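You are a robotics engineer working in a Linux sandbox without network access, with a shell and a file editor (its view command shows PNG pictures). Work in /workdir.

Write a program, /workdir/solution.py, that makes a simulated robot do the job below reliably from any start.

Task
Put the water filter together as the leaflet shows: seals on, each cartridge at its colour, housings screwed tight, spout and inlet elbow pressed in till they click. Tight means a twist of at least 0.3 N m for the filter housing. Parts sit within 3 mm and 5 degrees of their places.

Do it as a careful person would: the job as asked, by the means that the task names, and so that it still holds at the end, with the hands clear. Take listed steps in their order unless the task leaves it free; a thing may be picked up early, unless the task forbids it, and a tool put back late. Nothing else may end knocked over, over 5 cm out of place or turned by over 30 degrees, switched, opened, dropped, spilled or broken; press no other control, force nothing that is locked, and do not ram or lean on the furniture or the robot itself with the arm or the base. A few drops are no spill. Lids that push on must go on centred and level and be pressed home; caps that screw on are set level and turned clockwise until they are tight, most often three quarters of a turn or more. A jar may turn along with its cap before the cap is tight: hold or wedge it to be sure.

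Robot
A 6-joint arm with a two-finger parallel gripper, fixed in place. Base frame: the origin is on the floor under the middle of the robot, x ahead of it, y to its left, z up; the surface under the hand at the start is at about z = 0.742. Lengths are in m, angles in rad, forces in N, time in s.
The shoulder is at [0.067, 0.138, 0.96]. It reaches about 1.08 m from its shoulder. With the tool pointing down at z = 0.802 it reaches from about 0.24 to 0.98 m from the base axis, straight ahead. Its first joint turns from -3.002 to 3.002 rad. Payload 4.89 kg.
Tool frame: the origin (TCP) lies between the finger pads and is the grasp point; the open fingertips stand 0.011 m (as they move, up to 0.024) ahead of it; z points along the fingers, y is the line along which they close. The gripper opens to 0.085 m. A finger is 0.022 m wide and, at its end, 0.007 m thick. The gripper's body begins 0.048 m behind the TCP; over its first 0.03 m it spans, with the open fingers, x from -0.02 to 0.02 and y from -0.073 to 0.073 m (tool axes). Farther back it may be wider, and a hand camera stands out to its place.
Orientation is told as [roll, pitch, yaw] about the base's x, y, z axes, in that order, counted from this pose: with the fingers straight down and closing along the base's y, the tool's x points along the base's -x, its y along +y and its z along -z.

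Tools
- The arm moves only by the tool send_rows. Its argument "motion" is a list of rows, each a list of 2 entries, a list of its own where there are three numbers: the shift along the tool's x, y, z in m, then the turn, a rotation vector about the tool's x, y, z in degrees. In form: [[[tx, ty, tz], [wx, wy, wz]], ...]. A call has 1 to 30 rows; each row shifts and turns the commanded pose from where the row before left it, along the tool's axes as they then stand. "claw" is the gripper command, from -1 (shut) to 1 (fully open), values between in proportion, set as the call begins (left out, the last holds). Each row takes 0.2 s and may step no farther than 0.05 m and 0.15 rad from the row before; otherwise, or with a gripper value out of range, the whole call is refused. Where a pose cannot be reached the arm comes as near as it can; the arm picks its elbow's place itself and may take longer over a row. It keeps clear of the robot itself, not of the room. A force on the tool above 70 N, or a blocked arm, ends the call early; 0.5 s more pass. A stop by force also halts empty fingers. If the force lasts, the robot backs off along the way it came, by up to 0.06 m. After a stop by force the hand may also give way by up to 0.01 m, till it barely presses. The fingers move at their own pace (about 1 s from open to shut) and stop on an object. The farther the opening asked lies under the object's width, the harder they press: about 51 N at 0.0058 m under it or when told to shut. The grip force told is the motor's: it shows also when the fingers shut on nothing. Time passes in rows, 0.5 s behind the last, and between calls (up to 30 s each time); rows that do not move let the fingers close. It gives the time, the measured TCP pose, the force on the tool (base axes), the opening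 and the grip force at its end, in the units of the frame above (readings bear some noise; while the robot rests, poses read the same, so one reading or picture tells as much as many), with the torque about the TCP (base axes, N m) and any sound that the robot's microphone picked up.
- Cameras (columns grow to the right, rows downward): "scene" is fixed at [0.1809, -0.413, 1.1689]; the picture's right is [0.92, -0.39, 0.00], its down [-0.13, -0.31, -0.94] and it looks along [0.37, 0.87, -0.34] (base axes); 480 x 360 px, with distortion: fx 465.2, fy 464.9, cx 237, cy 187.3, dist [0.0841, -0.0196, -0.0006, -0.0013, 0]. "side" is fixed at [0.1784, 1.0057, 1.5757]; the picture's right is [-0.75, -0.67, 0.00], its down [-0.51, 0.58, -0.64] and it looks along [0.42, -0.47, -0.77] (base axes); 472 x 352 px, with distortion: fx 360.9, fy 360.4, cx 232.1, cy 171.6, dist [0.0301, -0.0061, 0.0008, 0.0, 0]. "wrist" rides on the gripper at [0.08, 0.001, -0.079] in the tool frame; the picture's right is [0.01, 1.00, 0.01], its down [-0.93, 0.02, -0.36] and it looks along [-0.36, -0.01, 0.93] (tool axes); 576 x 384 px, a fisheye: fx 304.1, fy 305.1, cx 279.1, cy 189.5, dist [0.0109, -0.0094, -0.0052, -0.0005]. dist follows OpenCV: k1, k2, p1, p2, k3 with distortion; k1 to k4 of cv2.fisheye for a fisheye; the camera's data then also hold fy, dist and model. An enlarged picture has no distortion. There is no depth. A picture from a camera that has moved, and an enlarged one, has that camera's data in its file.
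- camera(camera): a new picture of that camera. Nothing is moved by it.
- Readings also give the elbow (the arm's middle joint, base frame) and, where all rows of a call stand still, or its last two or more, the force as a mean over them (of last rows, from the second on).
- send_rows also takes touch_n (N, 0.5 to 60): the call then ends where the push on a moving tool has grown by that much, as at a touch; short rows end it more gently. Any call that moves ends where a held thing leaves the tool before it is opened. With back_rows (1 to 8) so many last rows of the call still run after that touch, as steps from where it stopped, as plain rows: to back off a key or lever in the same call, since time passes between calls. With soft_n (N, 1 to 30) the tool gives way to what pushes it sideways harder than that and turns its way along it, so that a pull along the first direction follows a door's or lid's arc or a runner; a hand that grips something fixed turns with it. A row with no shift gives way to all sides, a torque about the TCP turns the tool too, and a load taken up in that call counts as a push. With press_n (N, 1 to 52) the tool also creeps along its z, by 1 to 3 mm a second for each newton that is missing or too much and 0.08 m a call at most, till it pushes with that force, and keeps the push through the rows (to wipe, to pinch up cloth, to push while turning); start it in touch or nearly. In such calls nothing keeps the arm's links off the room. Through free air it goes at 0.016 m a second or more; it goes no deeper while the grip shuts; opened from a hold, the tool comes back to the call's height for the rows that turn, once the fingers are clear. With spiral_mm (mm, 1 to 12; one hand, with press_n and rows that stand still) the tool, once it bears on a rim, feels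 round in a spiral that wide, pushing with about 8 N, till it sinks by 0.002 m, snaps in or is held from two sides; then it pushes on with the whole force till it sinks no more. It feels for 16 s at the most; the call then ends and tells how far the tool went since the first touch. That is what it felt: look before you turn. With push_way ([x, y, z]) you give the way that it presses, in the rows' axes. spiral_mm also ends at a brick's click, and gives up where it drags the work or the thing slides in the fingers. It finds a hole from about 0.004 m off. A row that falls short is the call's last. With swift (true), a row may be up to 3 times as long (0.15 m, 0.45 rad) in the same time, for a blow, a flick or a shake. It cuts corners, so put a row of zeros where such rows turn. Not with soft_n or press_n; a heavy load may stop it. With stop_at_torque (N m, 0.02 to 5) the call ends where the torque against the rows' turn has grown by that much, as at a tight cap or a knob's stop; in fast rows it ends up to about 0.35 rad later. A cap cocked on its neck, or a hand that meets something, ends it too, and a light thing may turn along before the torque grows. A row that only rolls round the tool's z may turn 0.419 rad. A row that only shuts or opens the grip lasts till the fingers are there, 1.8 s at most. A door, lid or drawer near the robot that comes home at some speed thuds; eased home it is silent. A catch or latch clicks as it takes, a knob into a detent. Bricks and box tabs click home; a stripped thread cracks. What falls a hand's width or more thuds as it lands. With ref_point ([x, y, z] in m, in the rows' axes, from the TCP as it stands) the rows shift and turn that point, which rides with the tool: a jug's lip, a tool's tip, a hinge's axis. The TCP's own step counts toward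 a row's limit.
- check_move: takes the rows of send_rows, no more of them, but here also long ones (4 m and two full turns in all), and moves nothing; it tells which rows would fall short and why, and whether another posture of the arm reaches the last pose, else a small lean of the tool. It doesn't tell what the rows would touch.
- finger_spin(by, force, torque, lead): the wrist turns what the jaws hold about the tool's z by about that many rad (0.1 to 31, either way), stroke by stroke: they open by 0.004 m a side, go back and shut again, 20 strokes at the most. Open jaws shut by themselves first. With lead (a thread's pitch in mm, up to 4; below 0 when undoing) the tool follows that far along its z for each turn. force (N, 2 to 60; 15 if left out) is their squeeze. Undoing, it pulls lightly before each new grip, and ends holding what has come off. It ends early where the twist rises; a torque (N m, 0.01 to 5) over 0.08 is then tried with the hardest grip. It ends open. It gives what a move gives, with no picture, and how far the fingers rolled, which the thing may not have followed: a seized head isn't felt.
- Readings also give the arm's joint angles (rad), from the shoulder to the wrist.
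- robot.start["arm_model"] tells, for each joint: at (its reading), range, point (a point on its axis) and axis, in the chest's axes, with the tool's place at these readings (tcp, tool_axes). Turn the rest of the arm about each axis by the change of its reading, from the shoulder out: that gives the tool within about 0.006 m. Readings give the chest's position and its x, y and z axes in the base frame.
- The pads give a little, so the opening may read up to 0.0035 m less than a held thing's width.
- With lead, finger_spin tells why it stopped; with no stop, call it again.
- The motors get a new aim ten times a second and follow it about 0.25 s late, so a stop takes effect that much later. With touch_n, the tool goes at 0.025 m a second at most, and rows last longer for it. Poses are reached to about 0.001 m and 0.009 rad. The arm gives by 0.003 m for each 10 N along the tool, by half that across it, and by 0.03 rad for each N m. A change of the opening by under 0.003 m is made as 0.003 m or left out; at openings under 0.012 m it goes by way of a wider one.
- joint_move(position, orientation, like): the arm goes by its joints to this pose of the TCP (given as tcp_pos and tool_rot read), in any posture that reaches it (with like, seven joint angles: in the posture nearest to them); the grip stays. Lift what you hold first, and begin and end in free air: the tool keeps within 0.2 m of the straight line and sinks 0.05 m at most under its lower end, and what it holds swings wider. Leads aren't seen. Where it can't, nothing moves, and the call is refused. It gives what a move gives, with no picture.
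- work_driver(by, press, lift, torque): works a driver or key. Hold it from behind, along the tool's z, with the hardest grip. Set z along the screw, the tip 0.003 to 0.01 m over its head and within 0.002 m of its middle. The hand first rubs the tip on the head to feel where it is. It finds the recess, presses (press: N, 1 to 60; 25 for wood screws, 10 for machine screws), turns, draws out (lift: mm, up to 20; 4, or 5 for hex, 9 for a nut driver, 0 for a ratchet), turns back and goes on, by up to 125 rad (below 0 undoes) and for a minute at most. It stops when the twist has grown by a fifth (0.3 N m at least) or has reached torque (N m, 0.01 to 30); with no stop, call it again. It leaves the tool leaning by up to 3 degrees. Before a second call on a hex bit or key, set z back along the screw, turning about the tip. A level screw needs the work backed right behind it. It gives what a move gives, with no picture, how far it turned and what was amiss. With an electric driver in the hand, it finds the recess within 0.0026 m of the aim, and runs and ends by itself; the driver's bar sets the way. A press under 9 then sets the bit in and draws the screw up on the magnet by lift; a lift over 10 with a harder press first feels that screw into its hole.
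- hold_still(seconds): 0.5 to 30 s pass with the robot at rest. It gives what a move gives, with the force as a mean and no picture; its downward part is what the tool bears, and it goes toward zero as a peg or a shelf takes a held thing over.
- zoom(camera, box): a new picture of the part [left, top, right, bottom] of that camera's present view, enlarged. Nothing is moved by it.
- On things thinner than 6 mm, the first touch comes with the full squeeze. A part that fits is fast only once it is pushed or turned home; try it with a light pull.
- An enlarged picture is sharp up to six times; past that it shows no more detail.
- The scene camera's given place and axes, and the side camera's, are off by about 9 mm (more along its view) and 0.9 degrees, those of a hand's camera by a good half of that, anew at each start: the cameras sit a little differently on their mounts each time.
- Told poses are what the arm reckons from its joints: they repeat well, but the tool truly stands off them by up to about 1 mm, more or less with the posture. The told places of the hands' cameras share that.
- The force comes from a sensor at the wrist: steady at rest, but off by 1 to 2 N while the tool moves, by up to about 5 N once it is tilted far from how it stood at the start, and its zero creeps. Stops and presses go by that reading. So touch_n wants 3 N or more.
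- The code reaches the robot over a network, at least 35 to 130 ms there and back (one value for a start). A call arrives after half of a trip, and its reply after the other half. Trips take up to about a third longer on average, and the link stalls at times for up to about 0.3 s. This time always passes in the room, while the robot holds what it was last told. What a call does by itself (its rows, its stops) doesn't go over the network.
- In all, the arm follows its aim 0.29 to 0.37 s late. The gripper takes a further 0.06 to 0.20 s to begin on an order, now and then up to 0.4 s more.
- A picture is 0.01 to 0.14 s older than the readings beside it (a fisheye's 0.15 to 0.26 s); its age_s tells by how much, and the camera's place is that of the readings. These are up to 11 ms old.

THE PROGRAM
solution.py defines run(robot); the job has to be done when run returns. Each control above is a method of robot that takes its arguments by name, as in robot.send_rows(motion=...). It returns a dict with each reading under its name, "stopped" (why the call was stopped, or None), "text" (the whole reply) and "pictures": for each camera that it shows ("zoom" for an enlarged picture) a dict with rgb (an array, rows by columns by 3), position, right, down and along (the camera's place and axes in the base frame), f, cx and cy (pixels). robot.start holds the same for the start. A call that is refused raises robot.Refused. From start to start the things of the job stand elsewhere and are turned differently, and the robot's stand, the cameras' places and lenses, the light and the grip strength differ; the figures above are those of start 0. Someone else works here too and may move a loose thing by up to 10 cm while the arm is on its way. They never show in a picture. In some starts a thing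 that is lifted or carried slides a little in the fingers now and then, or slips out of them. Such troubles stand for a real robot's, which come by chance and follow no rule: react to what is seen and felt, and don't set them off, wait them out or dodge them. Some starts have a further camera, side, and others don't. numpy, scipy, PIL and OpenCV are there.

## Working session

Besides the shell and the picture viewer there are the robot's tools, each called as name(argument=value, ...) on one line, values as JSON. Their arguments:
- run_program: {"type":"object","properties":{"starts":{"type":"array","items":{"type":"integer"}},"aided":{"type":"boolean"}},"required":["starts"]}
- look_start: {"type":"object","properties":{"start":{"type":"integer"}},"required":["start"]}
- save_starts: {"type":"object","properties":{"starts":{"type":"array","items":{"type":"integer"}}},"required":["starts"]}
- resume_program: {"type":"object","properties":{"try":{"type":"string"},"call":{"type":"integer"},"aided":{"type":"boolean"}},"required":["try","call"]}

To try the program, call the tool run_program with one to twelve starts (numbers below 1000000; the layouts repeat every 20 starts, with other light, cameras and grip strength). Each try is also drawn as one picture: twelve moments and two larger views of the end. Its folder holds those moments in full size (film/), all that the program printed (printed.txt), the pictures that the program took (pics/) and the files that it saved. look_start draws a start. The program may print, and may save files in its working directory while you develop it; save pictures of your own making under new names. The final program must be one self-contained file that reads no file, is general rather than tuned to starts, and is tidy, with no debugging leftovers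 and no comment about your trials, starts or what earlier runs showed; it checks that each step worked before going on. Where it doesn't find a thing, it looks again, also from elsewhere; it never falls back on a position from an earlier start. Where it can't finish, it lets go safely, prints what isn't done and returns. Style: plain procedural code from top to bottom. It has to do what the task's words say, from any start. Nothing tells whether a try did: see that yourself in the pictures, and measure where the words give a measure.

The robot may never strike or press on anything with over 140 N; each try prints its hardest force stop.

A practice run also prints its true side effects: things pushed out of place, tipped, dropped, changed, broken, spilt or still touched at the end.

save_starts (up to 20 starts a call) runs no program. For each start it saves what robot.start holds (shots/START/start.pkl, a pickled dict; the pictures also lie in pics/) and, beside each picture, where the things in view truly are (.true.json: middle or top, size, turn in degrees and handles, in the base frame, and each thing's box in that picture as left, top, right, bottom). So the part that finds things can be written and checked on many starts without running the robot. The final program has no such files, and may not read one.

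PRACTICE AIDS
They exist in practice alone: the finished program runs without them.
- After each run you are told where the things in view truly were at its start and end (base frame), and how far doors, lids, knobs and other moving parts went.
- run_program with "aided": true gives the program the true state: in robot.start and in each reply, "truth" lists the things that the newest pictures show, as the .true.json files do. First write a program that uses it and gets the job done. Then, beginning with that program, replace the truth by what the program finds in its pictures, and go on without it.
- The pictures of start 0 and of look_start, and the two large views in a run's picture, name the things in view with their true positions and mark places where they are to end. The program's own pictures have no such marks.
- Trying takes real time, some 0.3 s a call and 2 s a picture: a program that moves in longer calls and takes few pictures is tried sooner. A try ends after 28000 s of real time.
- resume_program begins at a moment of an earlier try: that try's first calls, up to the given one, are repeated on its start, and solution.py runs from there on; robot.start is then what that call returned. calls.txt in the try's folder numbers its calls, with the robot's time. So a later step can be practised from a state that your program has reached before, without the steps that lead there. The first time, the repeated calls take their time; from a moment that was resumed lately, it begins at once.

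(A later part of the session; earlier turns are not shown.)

run_program(starts=[126,127,128,129,130,131,132,133,134,135], aided=true)

```text
start 126: the program ran to its end; ended at 1312 s after 759 calls; force stops 0; side effects: lf elbow is still touched; picture: runs/024_start126/film.png
truly, at the start (base frame, m): filter base middle [0.458, 0.162, 0.759], turned 178.0 degrees; housing seal middle [0.707, 0.332, 0.751], turned -83.0 degrees; white filter cartridge middle [0.404, 0.502, 0.777], turned -117.0 degrees; housing seal middle [0.717, 0.256, 0.751], turned -83.0 degrees; blue filter cartridge middle [0.339, 0.46, 0.777], turned 98.0 degrees; housing seal middle [0.726, 0.18, 0.751], turned -83.0 degrees; black filter cartridge middle [0.543, 0.473, 0.777], turned -57.0 degrees; filter housing middle [0.478, -0.012, 0.757], turned -41.0 degrees; filter housing middle [0.686, -0.113, 0.757], turned 129.0 degrees; filter housing middle [0.609, 0.053, 0.757], turned -174.0 degrees; filter spout middle [0.758, 0.059, 0.747], turned 48.0 degrees; inlet elbow middle [0.675, 0.449, 0.753], turned -108.0 degrees; spout holder middle [0.774, 0.043, 0.747], turned -64.0 degrees; seal holder middle [0.717, 0.256, 0.74], turned -83.0 degrees; leaflet middle [0.919, 0.261, 0.873], turned -80.0 degrees
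truly, at the end (base frame, m): filter base middle [0.457, 0.166, 0.759], turned 176.0 degrees; housing seal middle [0.377, 0.17, 0.768], turned -102.0 degrees; white filter cartridge middle [0.537, 0.161, 0.811], turned -122.0 degrees; housing seal middle [0.457, 0.166, 0.768], turned -89.0 degrees; blue filter cartridge middle [0.457, 0.166, 0.811], turned 88.0 degrees; housing seal middle [0.538, 0.16, 0.768], turned -64.0 degrees; black filter cartridge middle [0.377, 0.171, 0.811], turned -51.0 degrees; filter housing middle [0.537, 0.161, 0.82], turned 169.0 degrees; filter housing middle [0.457, 0.166, 0.82], turned -4.0 degrees; filter housing middle [0.377, 0.171, 0.82], turned -3.0 degrees; filter spout middle [0.758, 0.059, 0.747], turned 48.0 degrees; inlet elbow middle [0.601, 0.162, 0.806], turned 177.0 degrees; seal holder middle [0.717, 0.256, 0.74], turned -83.0 degrees; spout holder middle [0.774, 0.043, 0.747], turned -64.0 degrees; elbow holder middle [0.688, 0.459, 0.747], turned -112.0 degrees; leaflet middle [0.919, 0.261, 0.873], turned -80.0 degrees
Mishap with the housing: the housing is caught
Mishap with the elbow: the elbow does not find its seat
Mishap with the elbow: the elbow does not find its seat
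dev stop: mishaps
t 1312 real 2484 cpu 146 mishaps at [307, 648, 758]

start 127: the program ran to its end; ended at 661 s after 379 calls; force stops 0; side effects: none; picture: runs/024_start127/film.png
truly, at the start (base frame, m): filter base middle [0.329, -0.528, 0.765], turned -119.0 degrees; housing seal middle [0.487, -0.801, 0.757], turned -172.0 degrees; white filter cartridge middle [0.693, -0.651, 0.783], turned -51.0 degrees; housing seal middle [0.407, -0.813, 0.757], turned -172.0 degrees; blue filter cartridge middle [0.606, -0.589, 0.783], turned 6.0 degrees; housing seal middle [0.326, -0.824, 0.757], turned -172.0 degrees; black filter cartridge middle [0.555, -0.496, 0.783], turned 20.0 degrees; filter housing middle [0.142, -0.624, 0.764], turned -92.0 degrees; filter housing middle [0.005, -0.5, 0.764], turned 149.0 degrees; filter housing middle [0.086, -0.784, 0.764], turned 146.0 degrees; filter spout middle [0.227, -0.821, 0.755], turned -16.0 degrees; inlet elbow middle [0.519, -0.667, 0.746], turned 44.0 degrees
truly, at the end (base frame, m): filter base middle [0.329, -0.528, 0.765], turned -119.0 degrees; housing seal middle [0.29, -0.597, 0.774], turned 178.0 degrees; white filter cartridge middle [0.367, -0.459, 0.816], turned -44.0 degrees; housing seal middle [0.329, -0.529, 0.774], turned -176.0 degrees; blue filter cartridge middle [0.329, -0.528, 0.816], turned 67.0 degrees; housing seal middle [0.367, -0.46, 0.774], turned -151.0 degrees; black filter cartridge middle [0.291, -0.597, 0.816], turned 20.0 degrees; filter housing middle [0.142, -0.624, 0.764], turned -92.0 degrees; filter housing middle [0.005, -0.5, 0.764], turned 149.0 degrees; filter housing middle [0.086, -0.784, 0.764], turned 146.0 degrees; filter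 spout middle [0.227, -0.821, 0.755], turned -16.0 degrees; inlet elbow middle [0.519, -0.667, 0.746], turned 44.0 degrees; spout holder middle [0.212, -0.793, 0.753], turned -168.0 degrees
Mishap with the blue cartridge: stopped in row 4: the held thing left the tool
Mishap with the blue cartridge: the hand cannot get at the blue cartridge
Mishap with the housing: row 1 steps farther than a row can; nothing moved
dev stop: mishaps
t 661 real 1054 cpu 133 mishaps at [241, 290, 378]

start 128: the program ran to its end; ended at 1355 s after 772 calls; force stops 0; side effects: none; picture: runs/024_start128/film.png
truly, at the start (base frame, m): filter base middle [0.502, 0.069, 0.767], turned -68.0 degrees; housing seal middle [0.68, 0.142, 0.757], turned -92.0 degrees; white filter cartridge middle [0.413, 0.353, 0.786], turned -118.0 degrees; housing seal middle [0.677, 0.067, 0.757], turned -92.0 degrees; blue filter cartridge middle [0.647, 0.361, 0.786], turned -91.0 degrees; housing seal middle [0.674, -0.008, 0.757], turned -92.0 degrees; black filter cartridge middle [0.69, 0.401, 0.786], turned 2.0 degrees; filter housing middle [0.471, -0.185, 0.766], turned -104.0 degrees; filter housing middle [0.366, -0.14, 0.766], turned 33.0 degrees; filter housing middle [0.556, -0.306, 0.766], turned 149.0 degrees; filter spout middle [0.705, -0.074, 0.762], turned -89.0 degrees; inlet elbow middle [0.717, 0.313, 0.748], turned 56.0 degrees; seal holder middle [0.677, 0.067, 0.747], turned -92.0 degrees; elbow holder middle [0.786, 0.345, 0.755], turned -147.0 degrees
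truly, at the end (base frame, m): filter base middle [0.5, 0.068, 0.767], turned -68.0 degrees; housing seal middle [0.47, 0.143, 0.776], turned -103.0 degrees; white filter cartridge middle [0.47, 0.144, 0.82], turned -123.0 degrees; housing seal middle [0.5, 0.067, 0.776], turned -93.0 degrees; blue filter cartridge middle [0.501, 0.068, 0.82], turned -88.0 degrees; housing seal middle [0.531, -0.007, 0.776], turned -65.0 degrees; black filter cartridge middle [0.53, -0.008, 0.82], turned -1.0 degrees; filter housing middle [0.47, 0.144, 0.829], turned -37.0 degrees; filter housing middle [0.53, -0.008, 0.829], turned -63.0 degrees; filter housing middle [0.5, 0.068, 0.829], turned 27.0 degrees; filter spout middle [0.533, -0.073, 0.847], turned -69.0 degrees; inlet elbow middle [0.444, 0.209, 0.8], turned -68.0 degrees; spout holder middle [0.721, -0.151, 0.755], turned -120.0 degrees; seal holder middle [0.678, 0.065, 0.747], turned -92.0 degrees
Mishap with the housing: the housing is not where it was
The water filter is assembled.
t 1355 real 2427 cpu 150 mishaps at [551]

start 129: the program ran to its end; ended at 1603 s after 906 calls; force stops 0; side effects: lf elbow is still touched; picture: runs/024_start129/film.png
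truly, at the start (base frame, m): filter base middle [0.551, -0.282, 0.772], turned -12.0 degrees; housing seal middle [0.753, -0.475, 0.759], turned -139.0 degrees; white filter cartridge middle [0.904, -0.18, 0.792], turned 97.0 degrees; housing seal middle [0.698, -0.522, 0.759], turned -139.0 degrees; blue filter cartridge middle [0.924, -0.379, 0.792], turned 80.0 degrees; housing seal middle [0.643, -0.569, 0.758], turned -139.0 degrees; black filter cartridge middle [0.793, -0.13, 0.792], turned 57.0 degrees; filter housing middle [0.34, -0.396, 0.77], turned 123.0 degrees; filter housing middle [0.223, -0.566, 0.77], turned 101.0 degrees; filter housing middle [0.386, -0.649, 0.77], turned -63.0 degrees; filter spout middle [0.575, -0.601, 0.765], turned 107.0 degrees; inlet elbow middle [0.912, -0.45, 0.765], turned -2.0 degrees
truly, at the end (base frame, m): filter base middle [0.549, -0.281, 0.772], turned -12.0 degrees; housing seal middle [0.549, -0.282, 0.782], turned -139.0 degrees; white filter cartridge middle [0.461, -0.262, 0.83], turned 101.0 degrees; housing seal middle [0.462, -0.262, 0.782], turned -153.0 degrees; blue filter cartridge middle [0.549, -0.281, 0.83], turned 75.0 degrees; housing seal middle [0.638, -0.3, 0.782], turned -157.0 degrees; black filter cartridge middle [0.638, -0.3, 0.83], turned 59.0 degrees; filter housing middle [0.461, -0.262, 0.84], turned -18.0 degrees; filter housing middle [0.637, -0.3, 0.84], turned -66.0 degrees; filter housing middle [0.549, -0.281, 0.84], turned 151.0 degrees; filter spout middle [0.044, -0.44, 0.75], turned 75.0 degrees; inlet elbow middle [0.379, -0.242, 0.825], turned -14.0 degrees; spout holder middle [0.54, -0.605, 0.758], turned -149.0 degrees; seal holder middle [0.699, -0.523, 0.749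], turned -140.0 degrees
Mishap with the elbow: the elbow does not find its seat
Mishap with the elbow: the elbow does not find its seat
Mishap with the elbow: the elbow does not find its seat
dev stop: mishaps
t 1603 real 3365 cpu 168 mishaps at [690, 791, 905]

start 130: the program ran to its end; ended at 1368 s after 813 calls; force stops 0; side effects: lf spout is still touched; picture: runs/024_start130/film.png
truly, at the start (base frame, m): 
truly, at the end (base frame, m): 
Mishap with the housing: the housing is not where it was
Mishap with the elbow: the elbow does not find its seat
Mishap with the spout: the spout does not find its seat
dev stop: mishaps
t 1368 real 2337 cpu 122 mishaps at [464, 641, 812]

start 131: the program ran to its end; ended at 1270 s after 715 calls; force stops 0; side effects: none; picture: runs/024_start131/film.png
truly, at the start (base frame, m): filter base middle [0.436, -0.058, 0.77], turned -169.0 degrees; housing seal middle [0.733, -0.011, 0.761], turned -95.0 degrees; white filter cartridge middle [0.443, 0.119, 0.789], turned -22.0 degrees; housing seal middle [0.727, -0.08, 0.761], turned -95.0 degrees; blue filter cartridge middle [0.698, 0.25, 0.789], turned -103.0 degrees; housing seal middle [0.721, -0.149, 0.761], turned -95.0 degrees; black filter cartridge middle [0.595, 0.21, 0.789], turned -107.0 degrees; filter housing middle [0.493, -0.197, 0.769], turned 2.0 degrees; filter housing middle [0.537, -0.46, 0.769], turned 28.0 degrees; filter housing middle [0.604, -0.32, 0.793], turned -113.0 degrees; filter spout middle [0.717, -0.34, 0.756], turned -86.0 degrees; inlet elbow middle [0.672, 0.061, 0.75], turned 86.0 degrees; elbow holder middle [0.762, 0.117, 0.758], turned -82.0 degrees; seal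 holder middle [0.727, -0.08, 0.751], turned -95.0 degrees; spout holder middle [0.714, -0.261, 0.758], turned -86.0 degrees
truly, at the end (base frame, m): filter base middle [0.437, -0.058, 0.77], turned -169.0 degrees; housing seal middle [0.356, -0.074, 0.779], turned -77.0 degrees; white filter cartridge middle [0.519, -0.043, 0.824], turned -15.0 degrees; housing seal middle [0.438, -0.058, 0.779], turned -89.0 degrees; blue filter cartridge middle [0.438, -0.058, 0.824], turned -107.0 degrees; housing seal middle [0.518, -0.043, 0.779], turned -86.0 degrees; black filter cartridge middle [0.357, -0.073, 0.823], turned -112.0 degrees; filter housing middle [0.518, -0.042, 0.832], turned -41.0 degrees; filter housing middle [0.437, -0.058, 0.832], turned -47.0 degrees; filter housing middle [0.357, -0.073, 0.832], turned -12.0 degrees; filter spout middle [0.62, -0.472, 0.751], turned 164.0 degrees; inlet elbow middle [0.588, -0.029, 0.803], turned -170.0 degrees; spout holder middle [0.714, -0.261, 0.758], turned -86.0 degrees; seal holder middle [0.727, -0.08, 0.751], turned -95.0 degrees; leaflet middle [0.951, -0.127, 0.884], turned -98.0 degrees
Mishap with the spout: the hand has no room to set the spout on the base
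Mishap with the spout: the hand has no room to set the spout on the base
Mishap with the spout: the hand has no room to set the spout on the base
dev stop: mishaps
t 1266 real 2489 cpu 144 mishaps at [636, 675, 714]

start 132: the program ran to its end; ended at 1112 s after 602 calls; force stops 0; side effects: the hand isn't clear of lf elbow; picture: runs/024_start132/film.png
truly, at the start (base frame, m): filter base middle [0.492, 0.266, 0.771], turned -110.0 degrees; housing seal middle [0.715, 0.378, 0.762], turned -74.0 degrees; white filter cartridge middle [0.464, 0.544, 0.788], turned -67.0 degrees; housing seal middle [0.737, 0.304, 0.762], turned -74.0 degrees; blue filter cartridge middle [0.55, 0.504, 0.788], turned 13.0 degrees; housing seal middle [0.759, 0.23, 0.762], turned -74.0 degrees; black filter cartridge middle [0.481, 0.626, 0.788], turned -25.0 degrees; filter housing middle [0.509, 0.041, 0.769], turned -47.0 degrees; filter housing middle [0.645, -0.164, 0.769], turned 1.0 degrees; filter housing middle [0.568, -0.063, 0.769], turned -125.0 degrees; filter spout middle [0.746, 0.087, 0.752], turned -48.0 degrees; inlet elbow middle [0.774, 0.477, 0.755], turned 128.0 degrees
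truly, at the end (base frame, m): filter base middle [0.493, 0.266, 0.771], turned -110.0 degrees; housing seal middle [0.466, 0.192, 0.779], turned -73.0 degrees; white filter cartridge middle [0.52, 0.34, 0.822], turned -74.0 degrees; housing seal middle [0.493, 0.266, 0.779], turned -69.0 degrees; blue filter cartridge middle [0.493, 0.266, 0.821], turned 18.0 degrees; housing seal middle [0.52, 0.34, 0.779], turned -60.0 degrees; black filter cartridge middle [0.466, 0.192, 0.821], turned -28.0 degrees; filter housing middle [0.493, 0.266, 0.83], turned 129.0 degrees; filter housing middle [0.466, 0.192, 0.83], turned 125.0 degrees; filter housing middle [0.519, 0.34, 0.83], turned 19.0 degrees; filter spout middle [0.746, 0.087, 0.752], turned -48.0 degrees; inlet elbow middle [0.777, 0.476, 0.752], turned 136.0 degrees; elbow holder middle [0.722, 0.504, 0.759], turned -109.0 degrees; seal holder middle [0.737, 0.304, 0.752], turned -74.0 degrees; leaflet middle [0.993, 0.325, 0.874], turned -76.0 degrees; spout holder middle [0.785, 0.123, 0.759], turned -72.0 degrees
Mishap with the seal: the seal does not lie flat round its neck
Mishap with the elbow: the fingers stopped short of their hold
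Mishap with the elbow: the fingers stopped short of their hold
dev stop: mishaps
t 1112 real 2326 cpu 151 mishaps at [197, 573, 601]

start 133: the program ran to its end; ended at 1372 s after 782 calls; force stops 0; side effects: none; picture: runs/024_start133/film.png
truly, at the start (base frame, m): filter base middle [0.518, 0.498, 0.775], turned 172.0 degrees; housing seal middle [0.795, 0.462, 0.763], turned -104.0 degrees; white filter cartridge middle [0.603, 0.606, 0.794], turned 54.0 degrees; housing seal middle [0.777, 0.389, 0.763], turned -104.0 degrees; blue filter cartridge middle [0.623, 0.68, 0.794], turned -21.0 degrees; housing seal middle [0.759, 0.316, 0.763], turned -104.0 degrees; black filter cartridge middle [0.464, 0.709, 0.794], turned 161.0 degrees; filter housing middle [0.448, 0.214, 0.773], turned 48.0 degrees; filter housing middle [0.49, 0.064, 0.773], turned 22.0 degrees; filter housing middle [0.619, 0.176, 0.773], turned 38.0 degrees; filter spout middle [0.813, 0.191, 0.754], turned 129.0 degrees; inlet elbow middle [0.714, 0.596, 0.754], turned -73.0 degrees; spout holder middle [0.753, 0.165, 0.762], turned -77.0 degrees; seal holder middle [0.777, 0.389, 0.753], turned -104.0 degrees
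truly, at the end (base frame, m): filter base middle [0.517, 0.498, 0.775], turned 172.0 degrees; housing seal middle [0.433, 0.51, 0.784], turned -96.0 degrees; white filter cartridge middle [0.602, 0.486, 0.83], turned 57.0 degrees; housing seal middle [0.517, 0.498, 0.784], turned -89.0 degrees; blue filter cartridge middle [0.517, 0.498, 0.83], turned -23.0 degrees; housing seal middle [0.602, 0.486, 0.784], turned -85.0 degrees; black filter cartridge middle [0.432, 0.511, 0.83], turned 159.0 degrees; filter housing middle [0.601, 0.486, 0.84], turned 20.0 degrees; filter housing middle [0.517, 0.498, 0.84], turned 21.0 degrees; filter housing middle [0.432, 0.51, 0.84], turned 34.0 degrees; filter spout middle [0.371, 0.542, 0.858], turned 171.0 degrees; inlet elbow middle [0.675, 0.475, 0.809], turned 173.0 degrees
Mishap with the elbow: the elbow does not find its seat
The water filter is assembled.
t 1372 real 2985 cpu 135 mishaps at [616]

start 134: the program ran to its end; ended at 1898 s after 1048 calls; force stops 0; side effects: none; picture: runs/024_start134/film.png
truly, at the start (base frame, m): filter base middle [0.682, -0.08, 0.772], turned -121.0 degrees; housing seal middle [0.896, -0.059, 0.761], turned -105.0 degrees; white filter cartridge middle [0.805, 0.251, 0.79], turned 130.0 degrees; housing seal middle [0.877, -0.132, 0.761], turned -105.0 degrees; blue filter cartridge middle [0.612, 0.129, 0.79], turned -116.0 degrees; housing seal middle [0.858, -0.205, 0.761], turned -105.0 degrees; black filter cartridge middle [0.793, 0.187, 0.79], turned 155.0 degrees; filter housing middle [0.441, -0.352, 0.77], turned -141.0 degrees; filter housing middle [0.539, -0.415, 0.77], turned 54.0 degrees; filter housing middle [0.678, -0.359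, 0.77], turned -166.0 degrees; filter spout middle [0.769, -0.321, 0.758], turned 178.0 degrees; inlet elbow middle [0.836, 0.073, 0.758], turned 139.0 degrees
truly, at the end (base frame, m): filter base middle [0.681, -0.081, 0.772], turned -121.0 degrees; housing seal middle [0.681, -0.081, 0.781], turned -97.0 degrees; white filter cartridge middle [0.724, -0.01, 0.825], turned 136.0 degrees; housing seal middle [0.723, -0.009, 0.781], turned -111.0 degrees; blue filter cartridge middle [0.681, -0.081, 0.825], turned -116.0 degrees; housing seal middle [0.639, -0.152, 0.781], turned -102.0 degrees; black filter cartridge middle [0.639, -0.152, 0.825], turned 153.0 degrees; filter housing middle [0.681, -0.081, 0.834], turned 10.0 degrees; filter housing middle [0.639, -0.152, 0.834], turned 80.0 degrees; filter housing middle [0.723, -0.01, 0.834], turned -104.0 degrees; filter spout middle [0.588, -0.194, 0.852], turned -123.0 degrees; inlet elbow middle [0.759, 0.051, 0.805], turned -120.0 degrees; spout holder middle [0.818, -0.361, 0.759], turned -122.0 degrees; seal holder middle [0.877, -0.132, 0.751], turned -105.0 degrees; leaflet middle [1.015, -0.275, 0.873], turned -98.0 degrees; elbow holder middle [0.888, 0.086, 0.759], turned -76.0 degrees
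Mishap with the spout: the spout does not stand in its port
Mishap with the spout: the spout does not find its seat
The water filter is assembled.
t 1898 real 3912 cpu 277 mishaps at [653, 851]

start 135: the program ran to its end; ended at 1455 s after 894 calls; force stops 0; side effects: lf elbow is still touched; picture: runs/024_start135/film.png
truly, at the start (base frame, m): filter base middle [0.576, 0.11, 0.77], turned 162.0 degrees; housing seal middle [0.852, 0.097, 0.76], turned -101.0 degrees; white filter cartridge middle [0.618, 0.31, 0.789], turned 16.0 degrees; housing seal middle [0.837, 0.023, 0.76], turned -101.0 degrees; blue filter cartridge middle [0.839, 0.282, 0.789], turned -117.0 degrees; housing seal middle [0.822, -0.052, 0.76], turned -101.0 degrees; black filter cartridge middle [0.744, 0.28, 0.789], turned 125.0 degrees; filter housing middle [0.477, -0.193, 0.768], turned -95.0 degrees; filter housing middle [0.533, -0.346, 0.768], turned -15.0 degrees; filter housing middle [0.693, -0.247, 0.768], turned 113.0 degrees; filter spout middle [0.788, -0.213, 0.758], turned 171.0 degrees; inlet elbow middle [0.978, 0.175, 0.763], turned -139.0 degrees; seal holder middle [0.837, 0.023, 0.749], turned -101.0 degrees
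truly, at the end (base frame, m): filter base middle [0.574, 0.112, 0.77], turned 161.0 degrees; housing seal middle [0.575, 0.112, 0.779], turned -100.0 degrees; white filter cartridge middle [0.656, 0.085, 0.826], turned 17.0 degrees; housing seal middle [0.493, 0.139, 0.779], turned -92.0 degrees; blue filter cartridge middle [0.574, 0.113, 0.826], turned -113.0 degrees; housing seal middle [0.654, 0.085, 0.779], turned -102.0 degrees; black filter cartridge middle [0.493, 0.14, 0.826], turned 131.0 degrees; filter housing middle [0.655, 0.085, 0.835], turned -148.0 degrees; filter housing middle [0.493, 0.14, 0.835], turned -114.0 degrees; filter housing middle [0.574, 0.112, 0.835], turned -31.0 degrees; filter spout middle [0.788, -0.213, 0.758], turned 170.0 degrees; inlet elbow middle [0.721, 0.065, 0.821], turned 162.0 degrees; seal holder middle [0.837, 0.023, 0.749], turned -101.0 degrees; elbow holder middle [0.961, 0.208, 0.757], turned -77.0 degrees; spout holder middle [0.841, -0.182, 0.757], turned -93.0 degrees; leaflet middle [1.034, -0.148, 0.882], turned -99.0 degrees
Mishap with the elbow: the elbow does not find its seat
Mishap with the elbow: the elbow does not find its seat
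Mishap with the elbow: the elbow does not find its seat
dev stop: mishaps
t 1455 real 2787 cpu 154 mishaps at [614, 756, 893]
```

```bash
cd /workdir; wc -l src/*.py; cat src/60_steps.py
```

```text
  196 src/10_head.py
  216 src/20_arm.py
  138 src/30_camera.py
  111 src/32_room.py
  174 src/34_fit.py
  248 src/36_search.py
  182 src/40_find.py
  165 src/50_grasp.py
  340 src/60_steps.py
   78 src/70_run.py
 1848 total
# ---------------------------------------------------------------- taking and setting down

def touch(job, goal, force=5.0, step=0.002):
    """Moves towards a pose until the tool meets something, and tells whether it did."""
    return bool(slide(job, goal, step, touch_n=force)["stopped"])


def press(job, force, rows=8, **options):
    """Pushes straight down."""
    follow(job, [job.tool] * rows, press_n=force, push_way=(job.tool[:3, :3].T @ -UP).tolist(), **options)


def grip(job, width, soft=False):
    """Shuts the fingers on something of this width; what is soft is squeezed only a little."""
    if abs(set_fingers(job, soft * 0.77 * width) - width) > 0.004:
        raise RuntimeError("the fingers did not get a proper hold")


def held_pose(job):
    """Where the thing in the hand is, provided that it still is in the hand."""
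    job.load.pose = job.tool @ inv(job.grasp)
    if job.reading["opening"] < 0.5 * job.hold.width:
        raise RuntimeError(f"the {name_of(job.load)} has slipped out")
    return job.load.pose


def take(job, thing, grasp):
    """Picks a part up, after a last look that it is still there."""
    tool = thing.pose @ grasp.pose
    travel(job, tool @ shift(z=-0.05), grasp.opening)
    settle(job, tool @ shift(z=-0.05))
    pause(job)
    view = close_view(job, middle_of(job, thing), SIGHT[thing.kind])
    if fit(job, thing, [view], (1.5, 1.5, 1, 0.02, 0.02, 0.03), reach=2).support < 0.4:
        raise RuntimeError(f"the {name_of(thing)} is not where it was")
    job.hold = grasp
    if touch(job, tool @ shift(z=-0.008), 6, 0.005):
        raise RuntimeError("the hand met something on its way")
    settle(job, tool @ shift(z=-0.008))
    if touch(job, tool @ shift(z=0.002 * (thing.kind == "seal")), 3.5, 0.001):
        slide(job, job.tool @ shift(z=-0.0005))
    if (inv(tool) @ job.tool)[2, 3] < -0.004:
        raise RuntimeError("the fingers stopped short of their hold")
    grip(job, grasp.width, soft=thing.kind == "seal")
    job.load, job.grasp, thing.seat = thing, grasp.pose @ shift(z=(inv(tool) @ job.tool)[2, 3]), None
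    if touch(job, above(job.tool, 0.04), 15, 0.005):
        raise RuntimeError(f"the {name_of(thing)} is caught")
    held_pose(job)


def let_go(job):
    """Opens the fingers and draws the hand back along them."""
    set_fingers(job, job.hold.opening)
    job.load = job.hold = None
    slide(job, job.tool @ shift(z=-0.05), 0.01)


def ring_middle(job, view, seal):
    """Where a seal's middle lies, in its own axes (mm), while the grip bends it out of round."""
    ways, radii = spokes(UP, 48), np.arange(14, 38, 0.5)
    places = project(job, view, on_part(job, seal.pose, radii[:, None, None] * ways + UP))
    red = ndimage.gaussian_filter1d(sampled(tints(view.rgb)[..., 0] > 0.55, places), 5, axis=0, mode="constant")
    x, y, _ = ways.T
    terms, bulge, shape = np.c_[x, y, x * x - y * y, 2 * x * y], radii[red.argmax(0)] - 25.5, np.zeros(4)
    for tolerance in (8, 4, 2, 1):
        weighted = terms.T * (red.max(0) > 0.4) / (1 + ((bulge - terms @ shape) / tolerance) ** 2)
        shape = np.linalg.solve(weighted @ terms + np.eye(4), weighted @ bulge)
    return shape[:2]


def look_in_hand(job):
    """Measures how the thing sits in the fingers."""
    pause(job)
    thing, pose = job.load, held_pose(job)
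    view = close_view(job, on_part(job, pose, MIDDLES[thing.kind] * UP / 2), 0.8 * SIGHT[thing.kind])
    if thing.kind == "seal":
        job.grasp = shift(*(-job.mm * ring_middle(job, view, thing))) @ job.grasp
        return
    pads = job.tool @ shift(z=fingertip(job.hold.width) - 0.01)
    slips = [above(pads @ turn("y", angle * DEG) @ inv(pads) @ pose, -drop * MM) for drop in (0, 6) for angle in (0, 8, -8)]
    guesses = [fit(job, posed(thing, slip), [view], (3, 0.7, 3, 0.03, 0.08, 0.03), pads) for slip in slips]
    best = max(guesses, key=lambda guess: guess.support - norm(guess.pose - pose, axis=0) @ [0, 0, 1.5, 10])
    if best.support > ENOUGH[thing.kind] - 0.15:
        job.grasp = inv(best.pose) @ job.tool


def base_has_moved(job):
    """Compares the base with what the camera shows of it from here, and measures it again where they disagree."""
    seen = fit(job, job.base, [wide_view(job)], (3, 3, 0.3, 0, 0, 0.02))
    if seen.shown < 60 or seen.support > 0.45 and norm(seen.pose - job.base.pose, axis=0) @ [0.15, 0, 0, 1] < 0.004:
        return False
    locate_base(job)
    return True


def count_as_seated(job, thing, seat):
    """From now on the part goes with the base, turned about its axis as it is."""
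    thing.seat = seat @ turn("z", heading((inv(job.base.pose @ seat) @ thing.pose)[:3, 0]))
    thing.pose = job.base.pose @ thing.seat


def feel_for_seat(job, goal):
    """Lowers the thing in the hand gently; where it comes down on a rim, it tries again a little to the side."""
    kind = job.load.kind
    rim = {"cartridge": 13, "housing": 6}.get(kind, 7) * job.mm
    for offset in np.vstack([0 * UP, 0.003 * spokes(UP, 6), 0.006 * spokes(UP, 10)]):
        tool = shift(*offset) @ goal @ job.grasp
        slide(job, above(job.tool, max(tool[2, 3] + rim + 0.008 - job.tool[2, 3], 0)))
        settle(job, above(tool, rim + 0.008))
        if not touch(job, above(tool, 0 if kind in PORT_X else -0.012), 3.5, 0.0012) and kind not in PORT_X:
            break
        if held_pose(job)[2, 3] - goal[2, 3] < rim:
            return
    raise RuntimeError(f"the {name_of(job.load)} does not find its seat")


def set_on_base(job, seat, goal):
    """Carries the thing in the hand over its seat, lowers it until it is in or on, and lets go."""
    thing, on_base = job.load, inv(job.base.pose) @ goal
    entry = (ENTRY[thing.kind] - RELEASE[thing.kind]) * job.mm
    travel(job, above(goal, entry + 0.02) @ job.grasp)
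    pause(job)
    if base_has_moved(job):
        goal = job.base.pose @ on_base
        travel(job, above(goal, entry + 0.02) @ job.grasp)
    look_in_hand(job)
    settle(job, above(goal, entry + 0.005) @ job.grasp)
    if thing.kind == "seal":
        touch(job, goal @ job.grasp, 3.5)
    elif thing.kind == "housing" and touch(job, above(goal, 0.014) @ job.grasp, 5, 0.005):
        raise RuntimeError("the housing does not go over its cartridge")
    else:
        feel_for_seat(job, goal)
    held_pose(job)
    count_as_seated(job, thing, seat)
    let_go(job)


def set_on_table(job, goal):
    thing = job.load
    travel(job, above(goal, 0.03) @ job.grasp)
    held_pose(job)
    touch(job, above(goal, -0.005) @ job.grasp, 3.5)
    thing.pose = held_pose(job)
    let_go(job)


def put_aside(job, thing, seat=None):
    _, grasp, goal = move_aside(job, thing, seat)
    take(job, thing, grasp)
    set_on_table(job, goal)
    locate(job, thing)


def lying_on(job, thing):
    """The loose fittings that rest on a thing."""
    under = on_part(job, thing.pose, SKINS[thing.kind])
    return [other for other in others(job, thing) if other.kind in PORT_X and other.seat is None
            and cKDTree(on_part(job, other.pose, SKINS[other.kind])).query(under + 0.008 * UP)[0].min() < 0.003]


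def at_seat(job, thing, seat):
    off = inv(job.base.pose @ seat) @ thing.pose
    return norm(off[:2, 3]) < 0.005 and off[2, 3] < (RELEASE[thing.kind] + 6) * job.mm and tilt_of(off) < 0.3


def bring(job, thing, seat):
    """Gets a part from wherever it is onto its seat."""
    locate(job, thing)
    if at_seat(job, thing, seat):
        count_as_seated(job, thing, seat)
        return
    check_neighbours(job, thing)
    for other in lying_on(job, thing):
        locate(job, other)
        put_aside(job, other)
        locate(job, thing)
    cost, grasp, goal = move_to_seat(job, thing, seat)
    if cost > 6:
        put_aside(job, thing, seat)
        cost, grasp, goal = move_to_seat(job, thing, seat)
    if cost == np.inf:
        raise RuntimeError(f"the hand has no room to set the {name_of(thing)} on the base")
    take(job, thing, grasp)
    set_on_base(job, seat, goal)


# ---------------------------------------------------------------- making the parts fast

TIGHT = 0.6         # N m: twice the twist that is asked for


def hand_over(job, thing, height, opening, angles=range(0, 360, 15)):
    """The pose from straight above with the most room, the fingertips at a height (mm) on a part's axis."""
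    tree, hand = obstacles(job, thing), hand_balls(job, opening)
    tools = [above(thing.pose, height * job.mm + fingertip(opening)) @ turn("z", angle * DEG) @ FINGERS_DOWN
             for angle in angles]
    gaps = [min(line_clearance(job, tree, above(tool, 0.03), tool, hand, steps=1), 0.008) for tool in tools]
    options = [(gap - 0.0003 * abs(joints_for(job.arm, tool)[5] - job.joints[5]), tool)
               for gap, tool in zip(gaps, tools) if gap > -0.001]
    if not options:
        raise RuntimeError(f"the hand has no room over the {name_of(thing)}")
    return max(options, key=lambda option: option[0])[1]


def push_home(job, thing, top, force):
    """Presses on a part with the shut fingertips; tells how far it then stands proud."""
    tool = hand_over(job, thing, top, 0.0)
    travel(job, above(tool, 0.035), 0.0)
    settle(job, above(tool, 0.018))
    if not touch(job, above(tool, -0.005), 4):
        raise RuntimeError(f"the {name_of(thing)} is not on its seat")
    press(job, force, 12)
    press(job, 4)
    proud = job.tool[2, 3] - tool[2, 3]
    slide(job, above(tool, 0.035), 0.01)
    return proud


def seat_seal(job, seal):
    """Pushes the seal down round its neck, and sees that it lies flat there."""
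    opening = 46 * job.mm + 0.0035
    for angles in ((0, 180), (90, 270)):
        tool = hand_over(job, seal, 4, opening, angles)
        travel(job, above(tool, 0.04), opening)
        settle(job, above(tool, 0.024))
        touch(job, above(tool, -0.002), 5, 0.003)
        slide(job, above(tool, 0.04), 0.01)
    views = look_at(job, seal.pose[:3, 3], 0.1, 2)
    base = fit(job, job.base, views)
    seen = fit(job, seal, views)
    off = inv(base.pose @ seal.seat) @ seen.pose
    if seen.support < 0.6 or norm(off[:3, 3]) > 0.0028 or tilt_of(off) > 4 * DEG:
        raise RuntimeError("the seal does not lie flat round its neck")


def seat_cartridge(job, cartridge):
    if not any(push_home(job, cartridge, 96, force) < 0.0025 for force in (35, 52)):
        raise RuntimeError(f"the {name_of(cartridge)} does not go home")


def screw_stroke(job):
    """Turns the wrist clockwise as far as it goes, or until the housing is tight; gives the twist that was reached.

    The hand presses down meanwhile, so that the base cannot turn along. Where the twist rises, it goes step by step.
    """
    twists, careful = [0.0], 0
    press(job, 10, 4)
    while twists[-1] < TIGHT and job.joints[5] < 2.75 and sum(np.array(twists) > 0.3) < 25:
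        if twists[-1] > 0.15 or careful > 0:
            step = 0.03 if twists[-1] > 0.3 else 0.08
            twists.append(follow(job, [job.tool @ turn("z", step)] * 3, press_n=11)["wrist_torque"][2])
            careful -= 1
        elif follow(job, [job.tool @ turn("z", angle) for angle in np.arange(0.2, 2.96 - job.joints[5], 0.2)],
                    press_n=10, stop_at_torque=0.13)["stopped"]:
            press(job, 11)
            careful = 12
    return max(twists)


def screw_tight(job, housing):
    """Takes a housing from above and screws it down, stroke by stroke."""
    width = 53.5 * job.mm
    job.hold = SimpleNamespace(width=width, opening=width + 0.014)
    tool = housing.pose @ shift(z=(85 + RELEASE["housing"]) * job.mm + fingertip(width)) @ FINGERS_DOWN
    tool = next(pose @ turn("z", -2.9 - joints[5]) for pose in (tool, tool @ turn("z", 1))
                if (joints := joints_for(job.arm, pose)) is not None)
    travel(job, above(tool, 0.045), job.hold.opening)
    settle(job, above(tool, 0.03))
    if touch(job, tool, 6, 0.004):
        raise RuntimeError("the fingers do not go over the housing")
    for _ in range(6):
        settle(job, tool)
        grip(job, width)
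        reached = screw_stroke(job)
        press(job, 1, 4)
        set_fingers(job, job.hold.opening)
        if reached >= TIGHT or job.joints[5] < 2.75:
            break
        tool = above(tool, np.clip(job.tool[2, 3] - tool[2, 3], -0.003, 0))
        follow(job, [tool @ turn("z", angle) for angle in np.linspace(job.joints[5] + 2.9, 0, 17)])
    slide(job, above(job.tool, 0.045), 0.01)
    job.hold = None
    locate_base(job)
    if reached < 0.4 or push_home(job, housing, 104.5, 5) > 0.0025:
        raise RuntimeError("the housing is not screwed down")


def measure_turn(job, fitting, seat):
    """Looks how a fitting stands in its port; tells by what angle it points amiss."""
    views = look_at(job, on_part(job, job.base.pose, (0.85 * PORT_X[fitting.kind], -15, 40)), 0.11, 2)
    base = fit(job, job.base, views, (3, 3, 0.3, 0, 0, 0.02))
    if base.support > ENOUGH["base"]:
        believe(job, job.base, base)
    guesses = [fit(job, posed(fitting, fitting.pose @ turn("z", angle * DEG)), views, (0.7, 0.7, 2, 0.03, 0.03, 0.2),
                   fitting.pose) for angle in (0, 6, -6, 15, -15, 30, -30)]
    believe(job, fitting, max(guesses, key=lambda guess: guess.support))
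    if fitting.support < 0.5:
        raise RuntimeError(f"the {name_of(fitting)} does not stand in its port")
    count_as_seated(job, fitting, seat)
    return heading((inv(seat) @ fitting.seat)[:3, 0])


def click_in(job, fitting, seat):
    """Turns a fitting in its port until it points as the leaflet shows, and presses it in until it clicks.

    The elbow is pressed on its top; the spout, whose top lies off its axis, is pushed in the grip.
    """
    for _ in range(8):
        amiss = measure_turn(job, fitting, seat) / DEG
        if job.clicked and abs(amiss) < 4:
            return
        if fitting.kind == "elbow" and abs(amiss) < 2:
            push_home(job, fitting, 50, 52)
            continue
        plan = turning_plan(job, obstacles(job, fitting), fitting, seat)
        if not plan:
            raise RuntimeError(f"the hand has no room to turn the {name_of(fitting)}")
        _, job.hold, rest = plan[min(plan, key=lambda angle: abs(angle - amiss))]
        tool = above(fitting.pose @ job.hold.pose, 0.001)
        travel(job, tool @ shift(z=-0.05), job.hold.opening)
        settle(job, tool @ shift(z=-0.04))
        if touch(job, tool, 5, 0.004):
            raise RuntimeError(f"the fingers do not go over the {name_of(fitting)}")
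        settle(job, tool)
        grip(job, job.hold.width)
        goal = fitting.pose @ turn("z", (rest - amiss) * DEG)
        follow(job, [fitting.pose @ turn("z", angle * DEG) @ inv(fitting.pose) @ job.tool
                     for angle in np.linspace(0, rest - amiss, int(abs(rest - amiss) / 3.5) + 2)])
        fitting.pose = goal
        count_as_seated(job, fitting, seat)
        if fitting.kind == "spout" and abs(amiss) < 2.5:
            for force in (20, 35, 52):
                if not job.clicked:
                    press(job, force, 10)
            press(job, 1)
        let_go(job)
    raise RuntimeError(f"the {name_of(fitting)} has not clicked in the right way round")
```

```bash
cd /workdir; cat src/70_run.py dev/wrap.py; ls runs | tail -20
```

```text
# ---------------------------------------------------------------- the job

def begin(robot):
    """What is known before anything has been looked for."""
    kit = [new_thing(kind) for kind in ["base"] + ["holder"] * 2 + ["seal"] * 3]
    kit += [new_thing("cartridge", colour) for colour in COLOURS[::-1]]
    kit += [new_thing(kind) for kind in ["elbow"] + ["housing"] * 3 + ["spout"]]
    job = SimpleNamespace(
        robot=robot, arm=arm_geometry(robot.start), random=np.random.default_rng(0), things=kit, base=kit[0],
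        mm=MM, table=0.742, bracket=np.eye(4), table_tint=None, overview=[],
        walls=np.zeros((0, 3)), leaflet=np.zeros((1, 3)), rack=np.zeros((1, 3)),
        load=None, grasp=None, hold=None, clicked=False, mishaps=0)
    note(job, robot.start)
    pictures = robot.start["pictures"]
    job.camera = inv(job.tool) @ camera_pose(pictures["wrist"])
    job.lens = view_from(job, pictures["wrist"])
    scene = camera_pose(pictures["scene"])              # it is aimed a little above the middle of the work
    job.middle = (scene[:3, 3] + scene[:3, 2] * (job.table + 0.11 - scene[2, 3]) / scene[2, 2])[:2]
    return job


def withdraw(job):
    """After a mishap: draws the hand back, and lays what it still holds on an open place."""
    pause(job, 2)
    thing = job.load
    if thing is not None and job.reading["opening"] > 0.5 * job.hold.width:
        with suppress(RuntimeError):
            touch(job, above(job.tool, (ENTRY[thing.kind] + 15) * job.mm), 30, 0.005)
            tree = obstacles(job)
            for spot in free_spots(job, tree, thing)[:40]:
                goal = turn("z", heading(spot) - heading(job.tool[:3, 3])) @ held_pose(job)
                goal = shift(*(spot - goal[:2, 3]), job.table - lowest(job, thing.kind, goal)) @ goal
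                if awkwardness(job, tree, goal, job.hold, 0.03) < np.inf:
                    set_on_table(job, goal)
                    break
    with suppress(RuntimeError):
        if job.hold is not None:
            let_go(job)
        touch(job, above(job.tool, np.clip(job.table + 0.2 - job.tool[2, 3], 0.01, 0.06)), 30, 0.005)
    job.load = job.hold = None


def install(job, thing, seat):
    """Puts a part on the base and makes it fast; after a mishap it looks for the part and starts again."""
    job.clicked = False
    for job.mishaps in range(5):
        try:
            bring(job, thing, seat)
            if thing.kind in PORT_X:
                click_in(job, thing, seat)
            else:
                {"seal": seat_seal, "cartridge": seat_cartridge, "housing": screw_tight}[thing.kind](job, thing)
            return
        except (RuntimeError, job.robot.Refused) as mishap:
            print(f"Mishap with the {name_of(thing)}: {mishap}")
            thing.seat = None
            withdraw(job)
            locate_base(job)
    raise RuntimeError(f"the {name_of(thing)} could not be fitted")


def run(robot):
    job = begin(robot)
    steps = [(kind, x, height, 0) for kind, height in (("seal", 0.5), ("cartridge", 0), ("housing", 5)) for x in NECK_X]
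    steps += [(kind, PORT_X[kind], PORT_HEIGHT - STEM_LENGTH, angle) for kind, angle in (("elbow", 180), ("spout", -90))]
    try:
        labels = dict(zip(NECK_X, study_base(job)))
        survey(job)
        while steps:
            kind, x, height, angle = steps[0]
            thing = next(thing for thing in job.things if thing.kind == kind and thing.seat is None
                         and thing.colour in (None, labels.get(x)))
            install(job, thing, shift(x * job.mm, 0, height * job.mm) @ turn("z", angle * DEG))
            steps.pop(0)
        print("The water filter is assembled.")
    except (RuntimeError, robot.Refused) as trouble:
        print(f"Stopped: {trouble}. Not done: {', '.join(step[0] for step in steps)}.")
        withdraw(job)


# ======================= development wrapper (not part of the final program)
import pickle,time,traceback,sys
_T0=time.time(); _S=SimpleNamespace(job=None,n=0,views=[],truth=[])
_LOG=open('log.txt','w',buffering=1); _S.limit=3; _S.cap=6000; _S.only=None; _S.mis=[]
class _Stop(BaseException): pass
def _p(*a):
    print('%4.0f'%_S.job.reading['clock'],'c%d'%_S.n,*a,file=_LOG)
def _pose(P): return 'None' if P is None else '(%.1f %.1f %.1f) t%.0f'%(*(P[:3,3]*1000),tilt_of(P)/DEG)
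def _err(job,th):
    N={'seal':'housing seal','housing':'filter housing','spout':'filter spout','elbow':'inlet elbow','base':'filter base'}.get(th.kind,f'{th.colour} filter cartridge')
    T=[t for t in _S.truth if t['name']==N]
    if th.pose is None or not T: return ''
    return 'err'+str(np.round(1000*min((middle_of(job,th)-t['centre'] for t in T),key=norm),1))
class _Robot:
    def __init__(s,r): s.r=r; s.start=r.start; s.Refused=r.Refused
    def __getattr__(s,k):
        def f(**kw):
            if time.time()-_T0>_S.cap: raise _Stop('time cap')
            _S.n+=1; r=getattr(s.r,k)(**kw)
            if k in('camera','zoom'): _S.truth=r.get('truth') or []
            h=[l for l in r['text'].split('\n') if 'heard' in l or 'spiral' in l or 'first touch' in l]
            if h or r['stopped'] and 'as was asked' not in r['stopped'] and 'amount asked' not in r['stopped']: _p('   !',h,(r['stopped'] or '').split('; the comm')[0])
            return r
        return f
def _wrap(name,after=None,before=None):
    f=globals()[name]
    def g(*a,**k):
        b=before(*a,**k) if before else None
        r=f(*a,**k)
        if after: after(r,b,*a,**k)
        return r
    globals()[name]=g
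def _save(tag):
    j=_S.job; d={k:v for k,v in vars(j).items() if k not in('robot','overview','lens')}
    pickle.dump(d,open(f'state_{_S.n:04d}_{tag}.pkl','wb'))
_wrap('begin',lambda r,b,*a:setattr(_S,'job',r))
def _v(r,b,job,pic):
    r.n=_S.n; _S.views.append((_S.n,{k:(cv2.imencode('.jpg',v,[1,96,7,0x111111])[1] if k=='rgb' else v) for k,v in pic.items()},{k:job.reading[k] for k in('tcp_pos','tool_rot','joint angles','opening')},_S.truth))
_wrap('view_from',_v)
_wrap('tour',lambda r,b,job,reach:_p('tour',reach,len(r)))
_wrap('study_base',lambda r,b,job:_p('base',_pose(job.base.pose),'mm %.3f'%(job.mm*1000),r,_err(job,job.base)))
_wrap('measure',lambda r,b,job,th:_p('measure',name_of(th),r,'%.2f'%th.support,_pose(th.pose),'moved %.1f'%(1000*norm((th.pose-b)[:3,3])),_err(job,th)),lambda job,th:(_save('measure'),th.pose)[1])
_wrap('survey',lambda r,b,job:_p('survey',[(t.kind[:3],round(float(t.support),2)) for t in job.things]),lambda job:_save('survey'))
_wrap('install',before=lambda job,th,seat:(_p('==',name_of(th),'real %.0f'%(time.time()-_T0)),_save('install')))
def _t(job,th,g): _p('take',name_of(th),'w %.0f cost %.1f tilt %.0f'%(g.width*1000,g.cost,tilt_of(th.pose@g.pose@FINGERS_DOWN)/DEG),'awk %.1f'%awkwardness(job,obstacles(job,th),th.pose,g,.04)); _save('take')
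_wrap('take',lambda r,b,job,th,g:_p('  taken dz %.1f open %.1f'%(1000*(inv(g.pose)@job.grasp)[2,3],1000*job.reading['opening'])),_t)
_wrap('look_in_hand',lambda r,b,job:_p('  in hand',np.round(1000*(inv(job.grasp)-inv(b))[:3,3],1),np.round(rotation_vector(inv(job.grasp)@b)/DEG,1),'%.2f'%_S.best,_err(job,job.load),'lean %.0f'%(tilt_of(job.tool@FINGERS_DOWN)/DEG)),lambda job:(_save('hand'),setattr(_S,'best',0),job.grasp)[2])
_S.best=0
_wrap('fit',lambda r,b,*a,**k:(setattr(_S,'best',max(_S.best,r.support)),setattr(_S,'last',r)))
_wrap('base_has_moved',lambda r,b,job:_p('  base moved',r,'%.2f'%_S.last.support,_S.last.shown,np.round(1000*(_S.last.pose-b)[:3,3],1)),lambda job:job.base.pose)
_wrap('count_as_seated',before=lambda job,th,seat:_p('  seated',_pose(inv(job.base.pose@seat)@(job.tool@inv(job.grasp) if job.load else th.pose)),job.reading['ft_force']))
_wrap('push_home',lambda r,b,job,th,top,f:_p('  push',f,'proud %.1f'%(r*1000)))
_wrap('put_aside',before=lambda job,th,seat=None:(_p('aside',name_of(th)),_save('aside')))
_wrap('measure_turn',lambda r,b,job,th,seat:_p('  turn %.1f'%(r/DEG),'%.2f'%th.support),lambda *a:_save('turn'))
_wrap('seat_seal',lambda r,b,job,th:_p('  seal',_pose(inv(th.pose)@_S.last.pose),'%.2f'%_S.last.support))
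_S.sc=None
def _f(r,b,job,poses,*a,**k):
    if _S.sc is not None: _S.sc+=' [%.1f]'%job.joints[5]*('stop_at_torque' in k)+' %.0f'%(100*r['wrist_torque'][2])
_wrap('screw_stroke',lambda r,b,job:(_p('  screw dz %.1f'%(1000*(job.tool[2,3]-b)),_S.sc),setattr(_S,'sc',None)),lambda job:(setattr(_S,'sc',''),job.tool[2,3])[1])
_wrap('locate_base',lambda r,b,job:_p('  base %.2f'%job.base.support,'moved %.1f %.1fdeg'%(1000*norm((job.base.pose-b)[:3,3]),rotation_vector(inv(b)@job.base.pose)[2]/DEG),_err(job,job.base)),lambda job:np.eye(4) if job.base.pose is None else job.base.pose)
_wrap('follow',_f)
def _w(job):
    e=sys.exception(); _p('MISHAP',e,[f.name for f in traceback.extract_tb(e.__traceback__) if f.name!='g'][1:],_pose(job.tool),job.reading['opening'],job.reading['ft_force']); _save('mishap'); _S.mis.append(_S.n)
    if len(_S.mis)>=_S.limit: wide_view(job); raise _Stop('mishaps')
_wrap('withdraw',before=_w)
_install=install
def install(job,th,seat):
    if _S.only is None or th.kind in _S.only: _install(job,th,seat)
_run=run
def run(robot):
    try:
        _run(_Robot(robot))
    except _Stop as e: print('dev stop:',e)
    except Exception: traceback.print_exc(file=sys.stdout,limit=-4)
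    job=_S.job; _save('end'); pickle.dump(_S.views,open('views.pkl','wb')); print('t %.0f real %.0f cpu %.0f'%(job.reading['clock'],time.time()-_T0,time.process_time()),'mishaps at',_S.mis)
022_start122
022_start123
022_start124
022_start125
023_start120
023_start121
023_start122
023_start123
023_start124
023_start125
024_start126
024_start127
024_start128
024_start129
024_start130
024_start131
024_start132
024_start133
024_start134
024_start135
```

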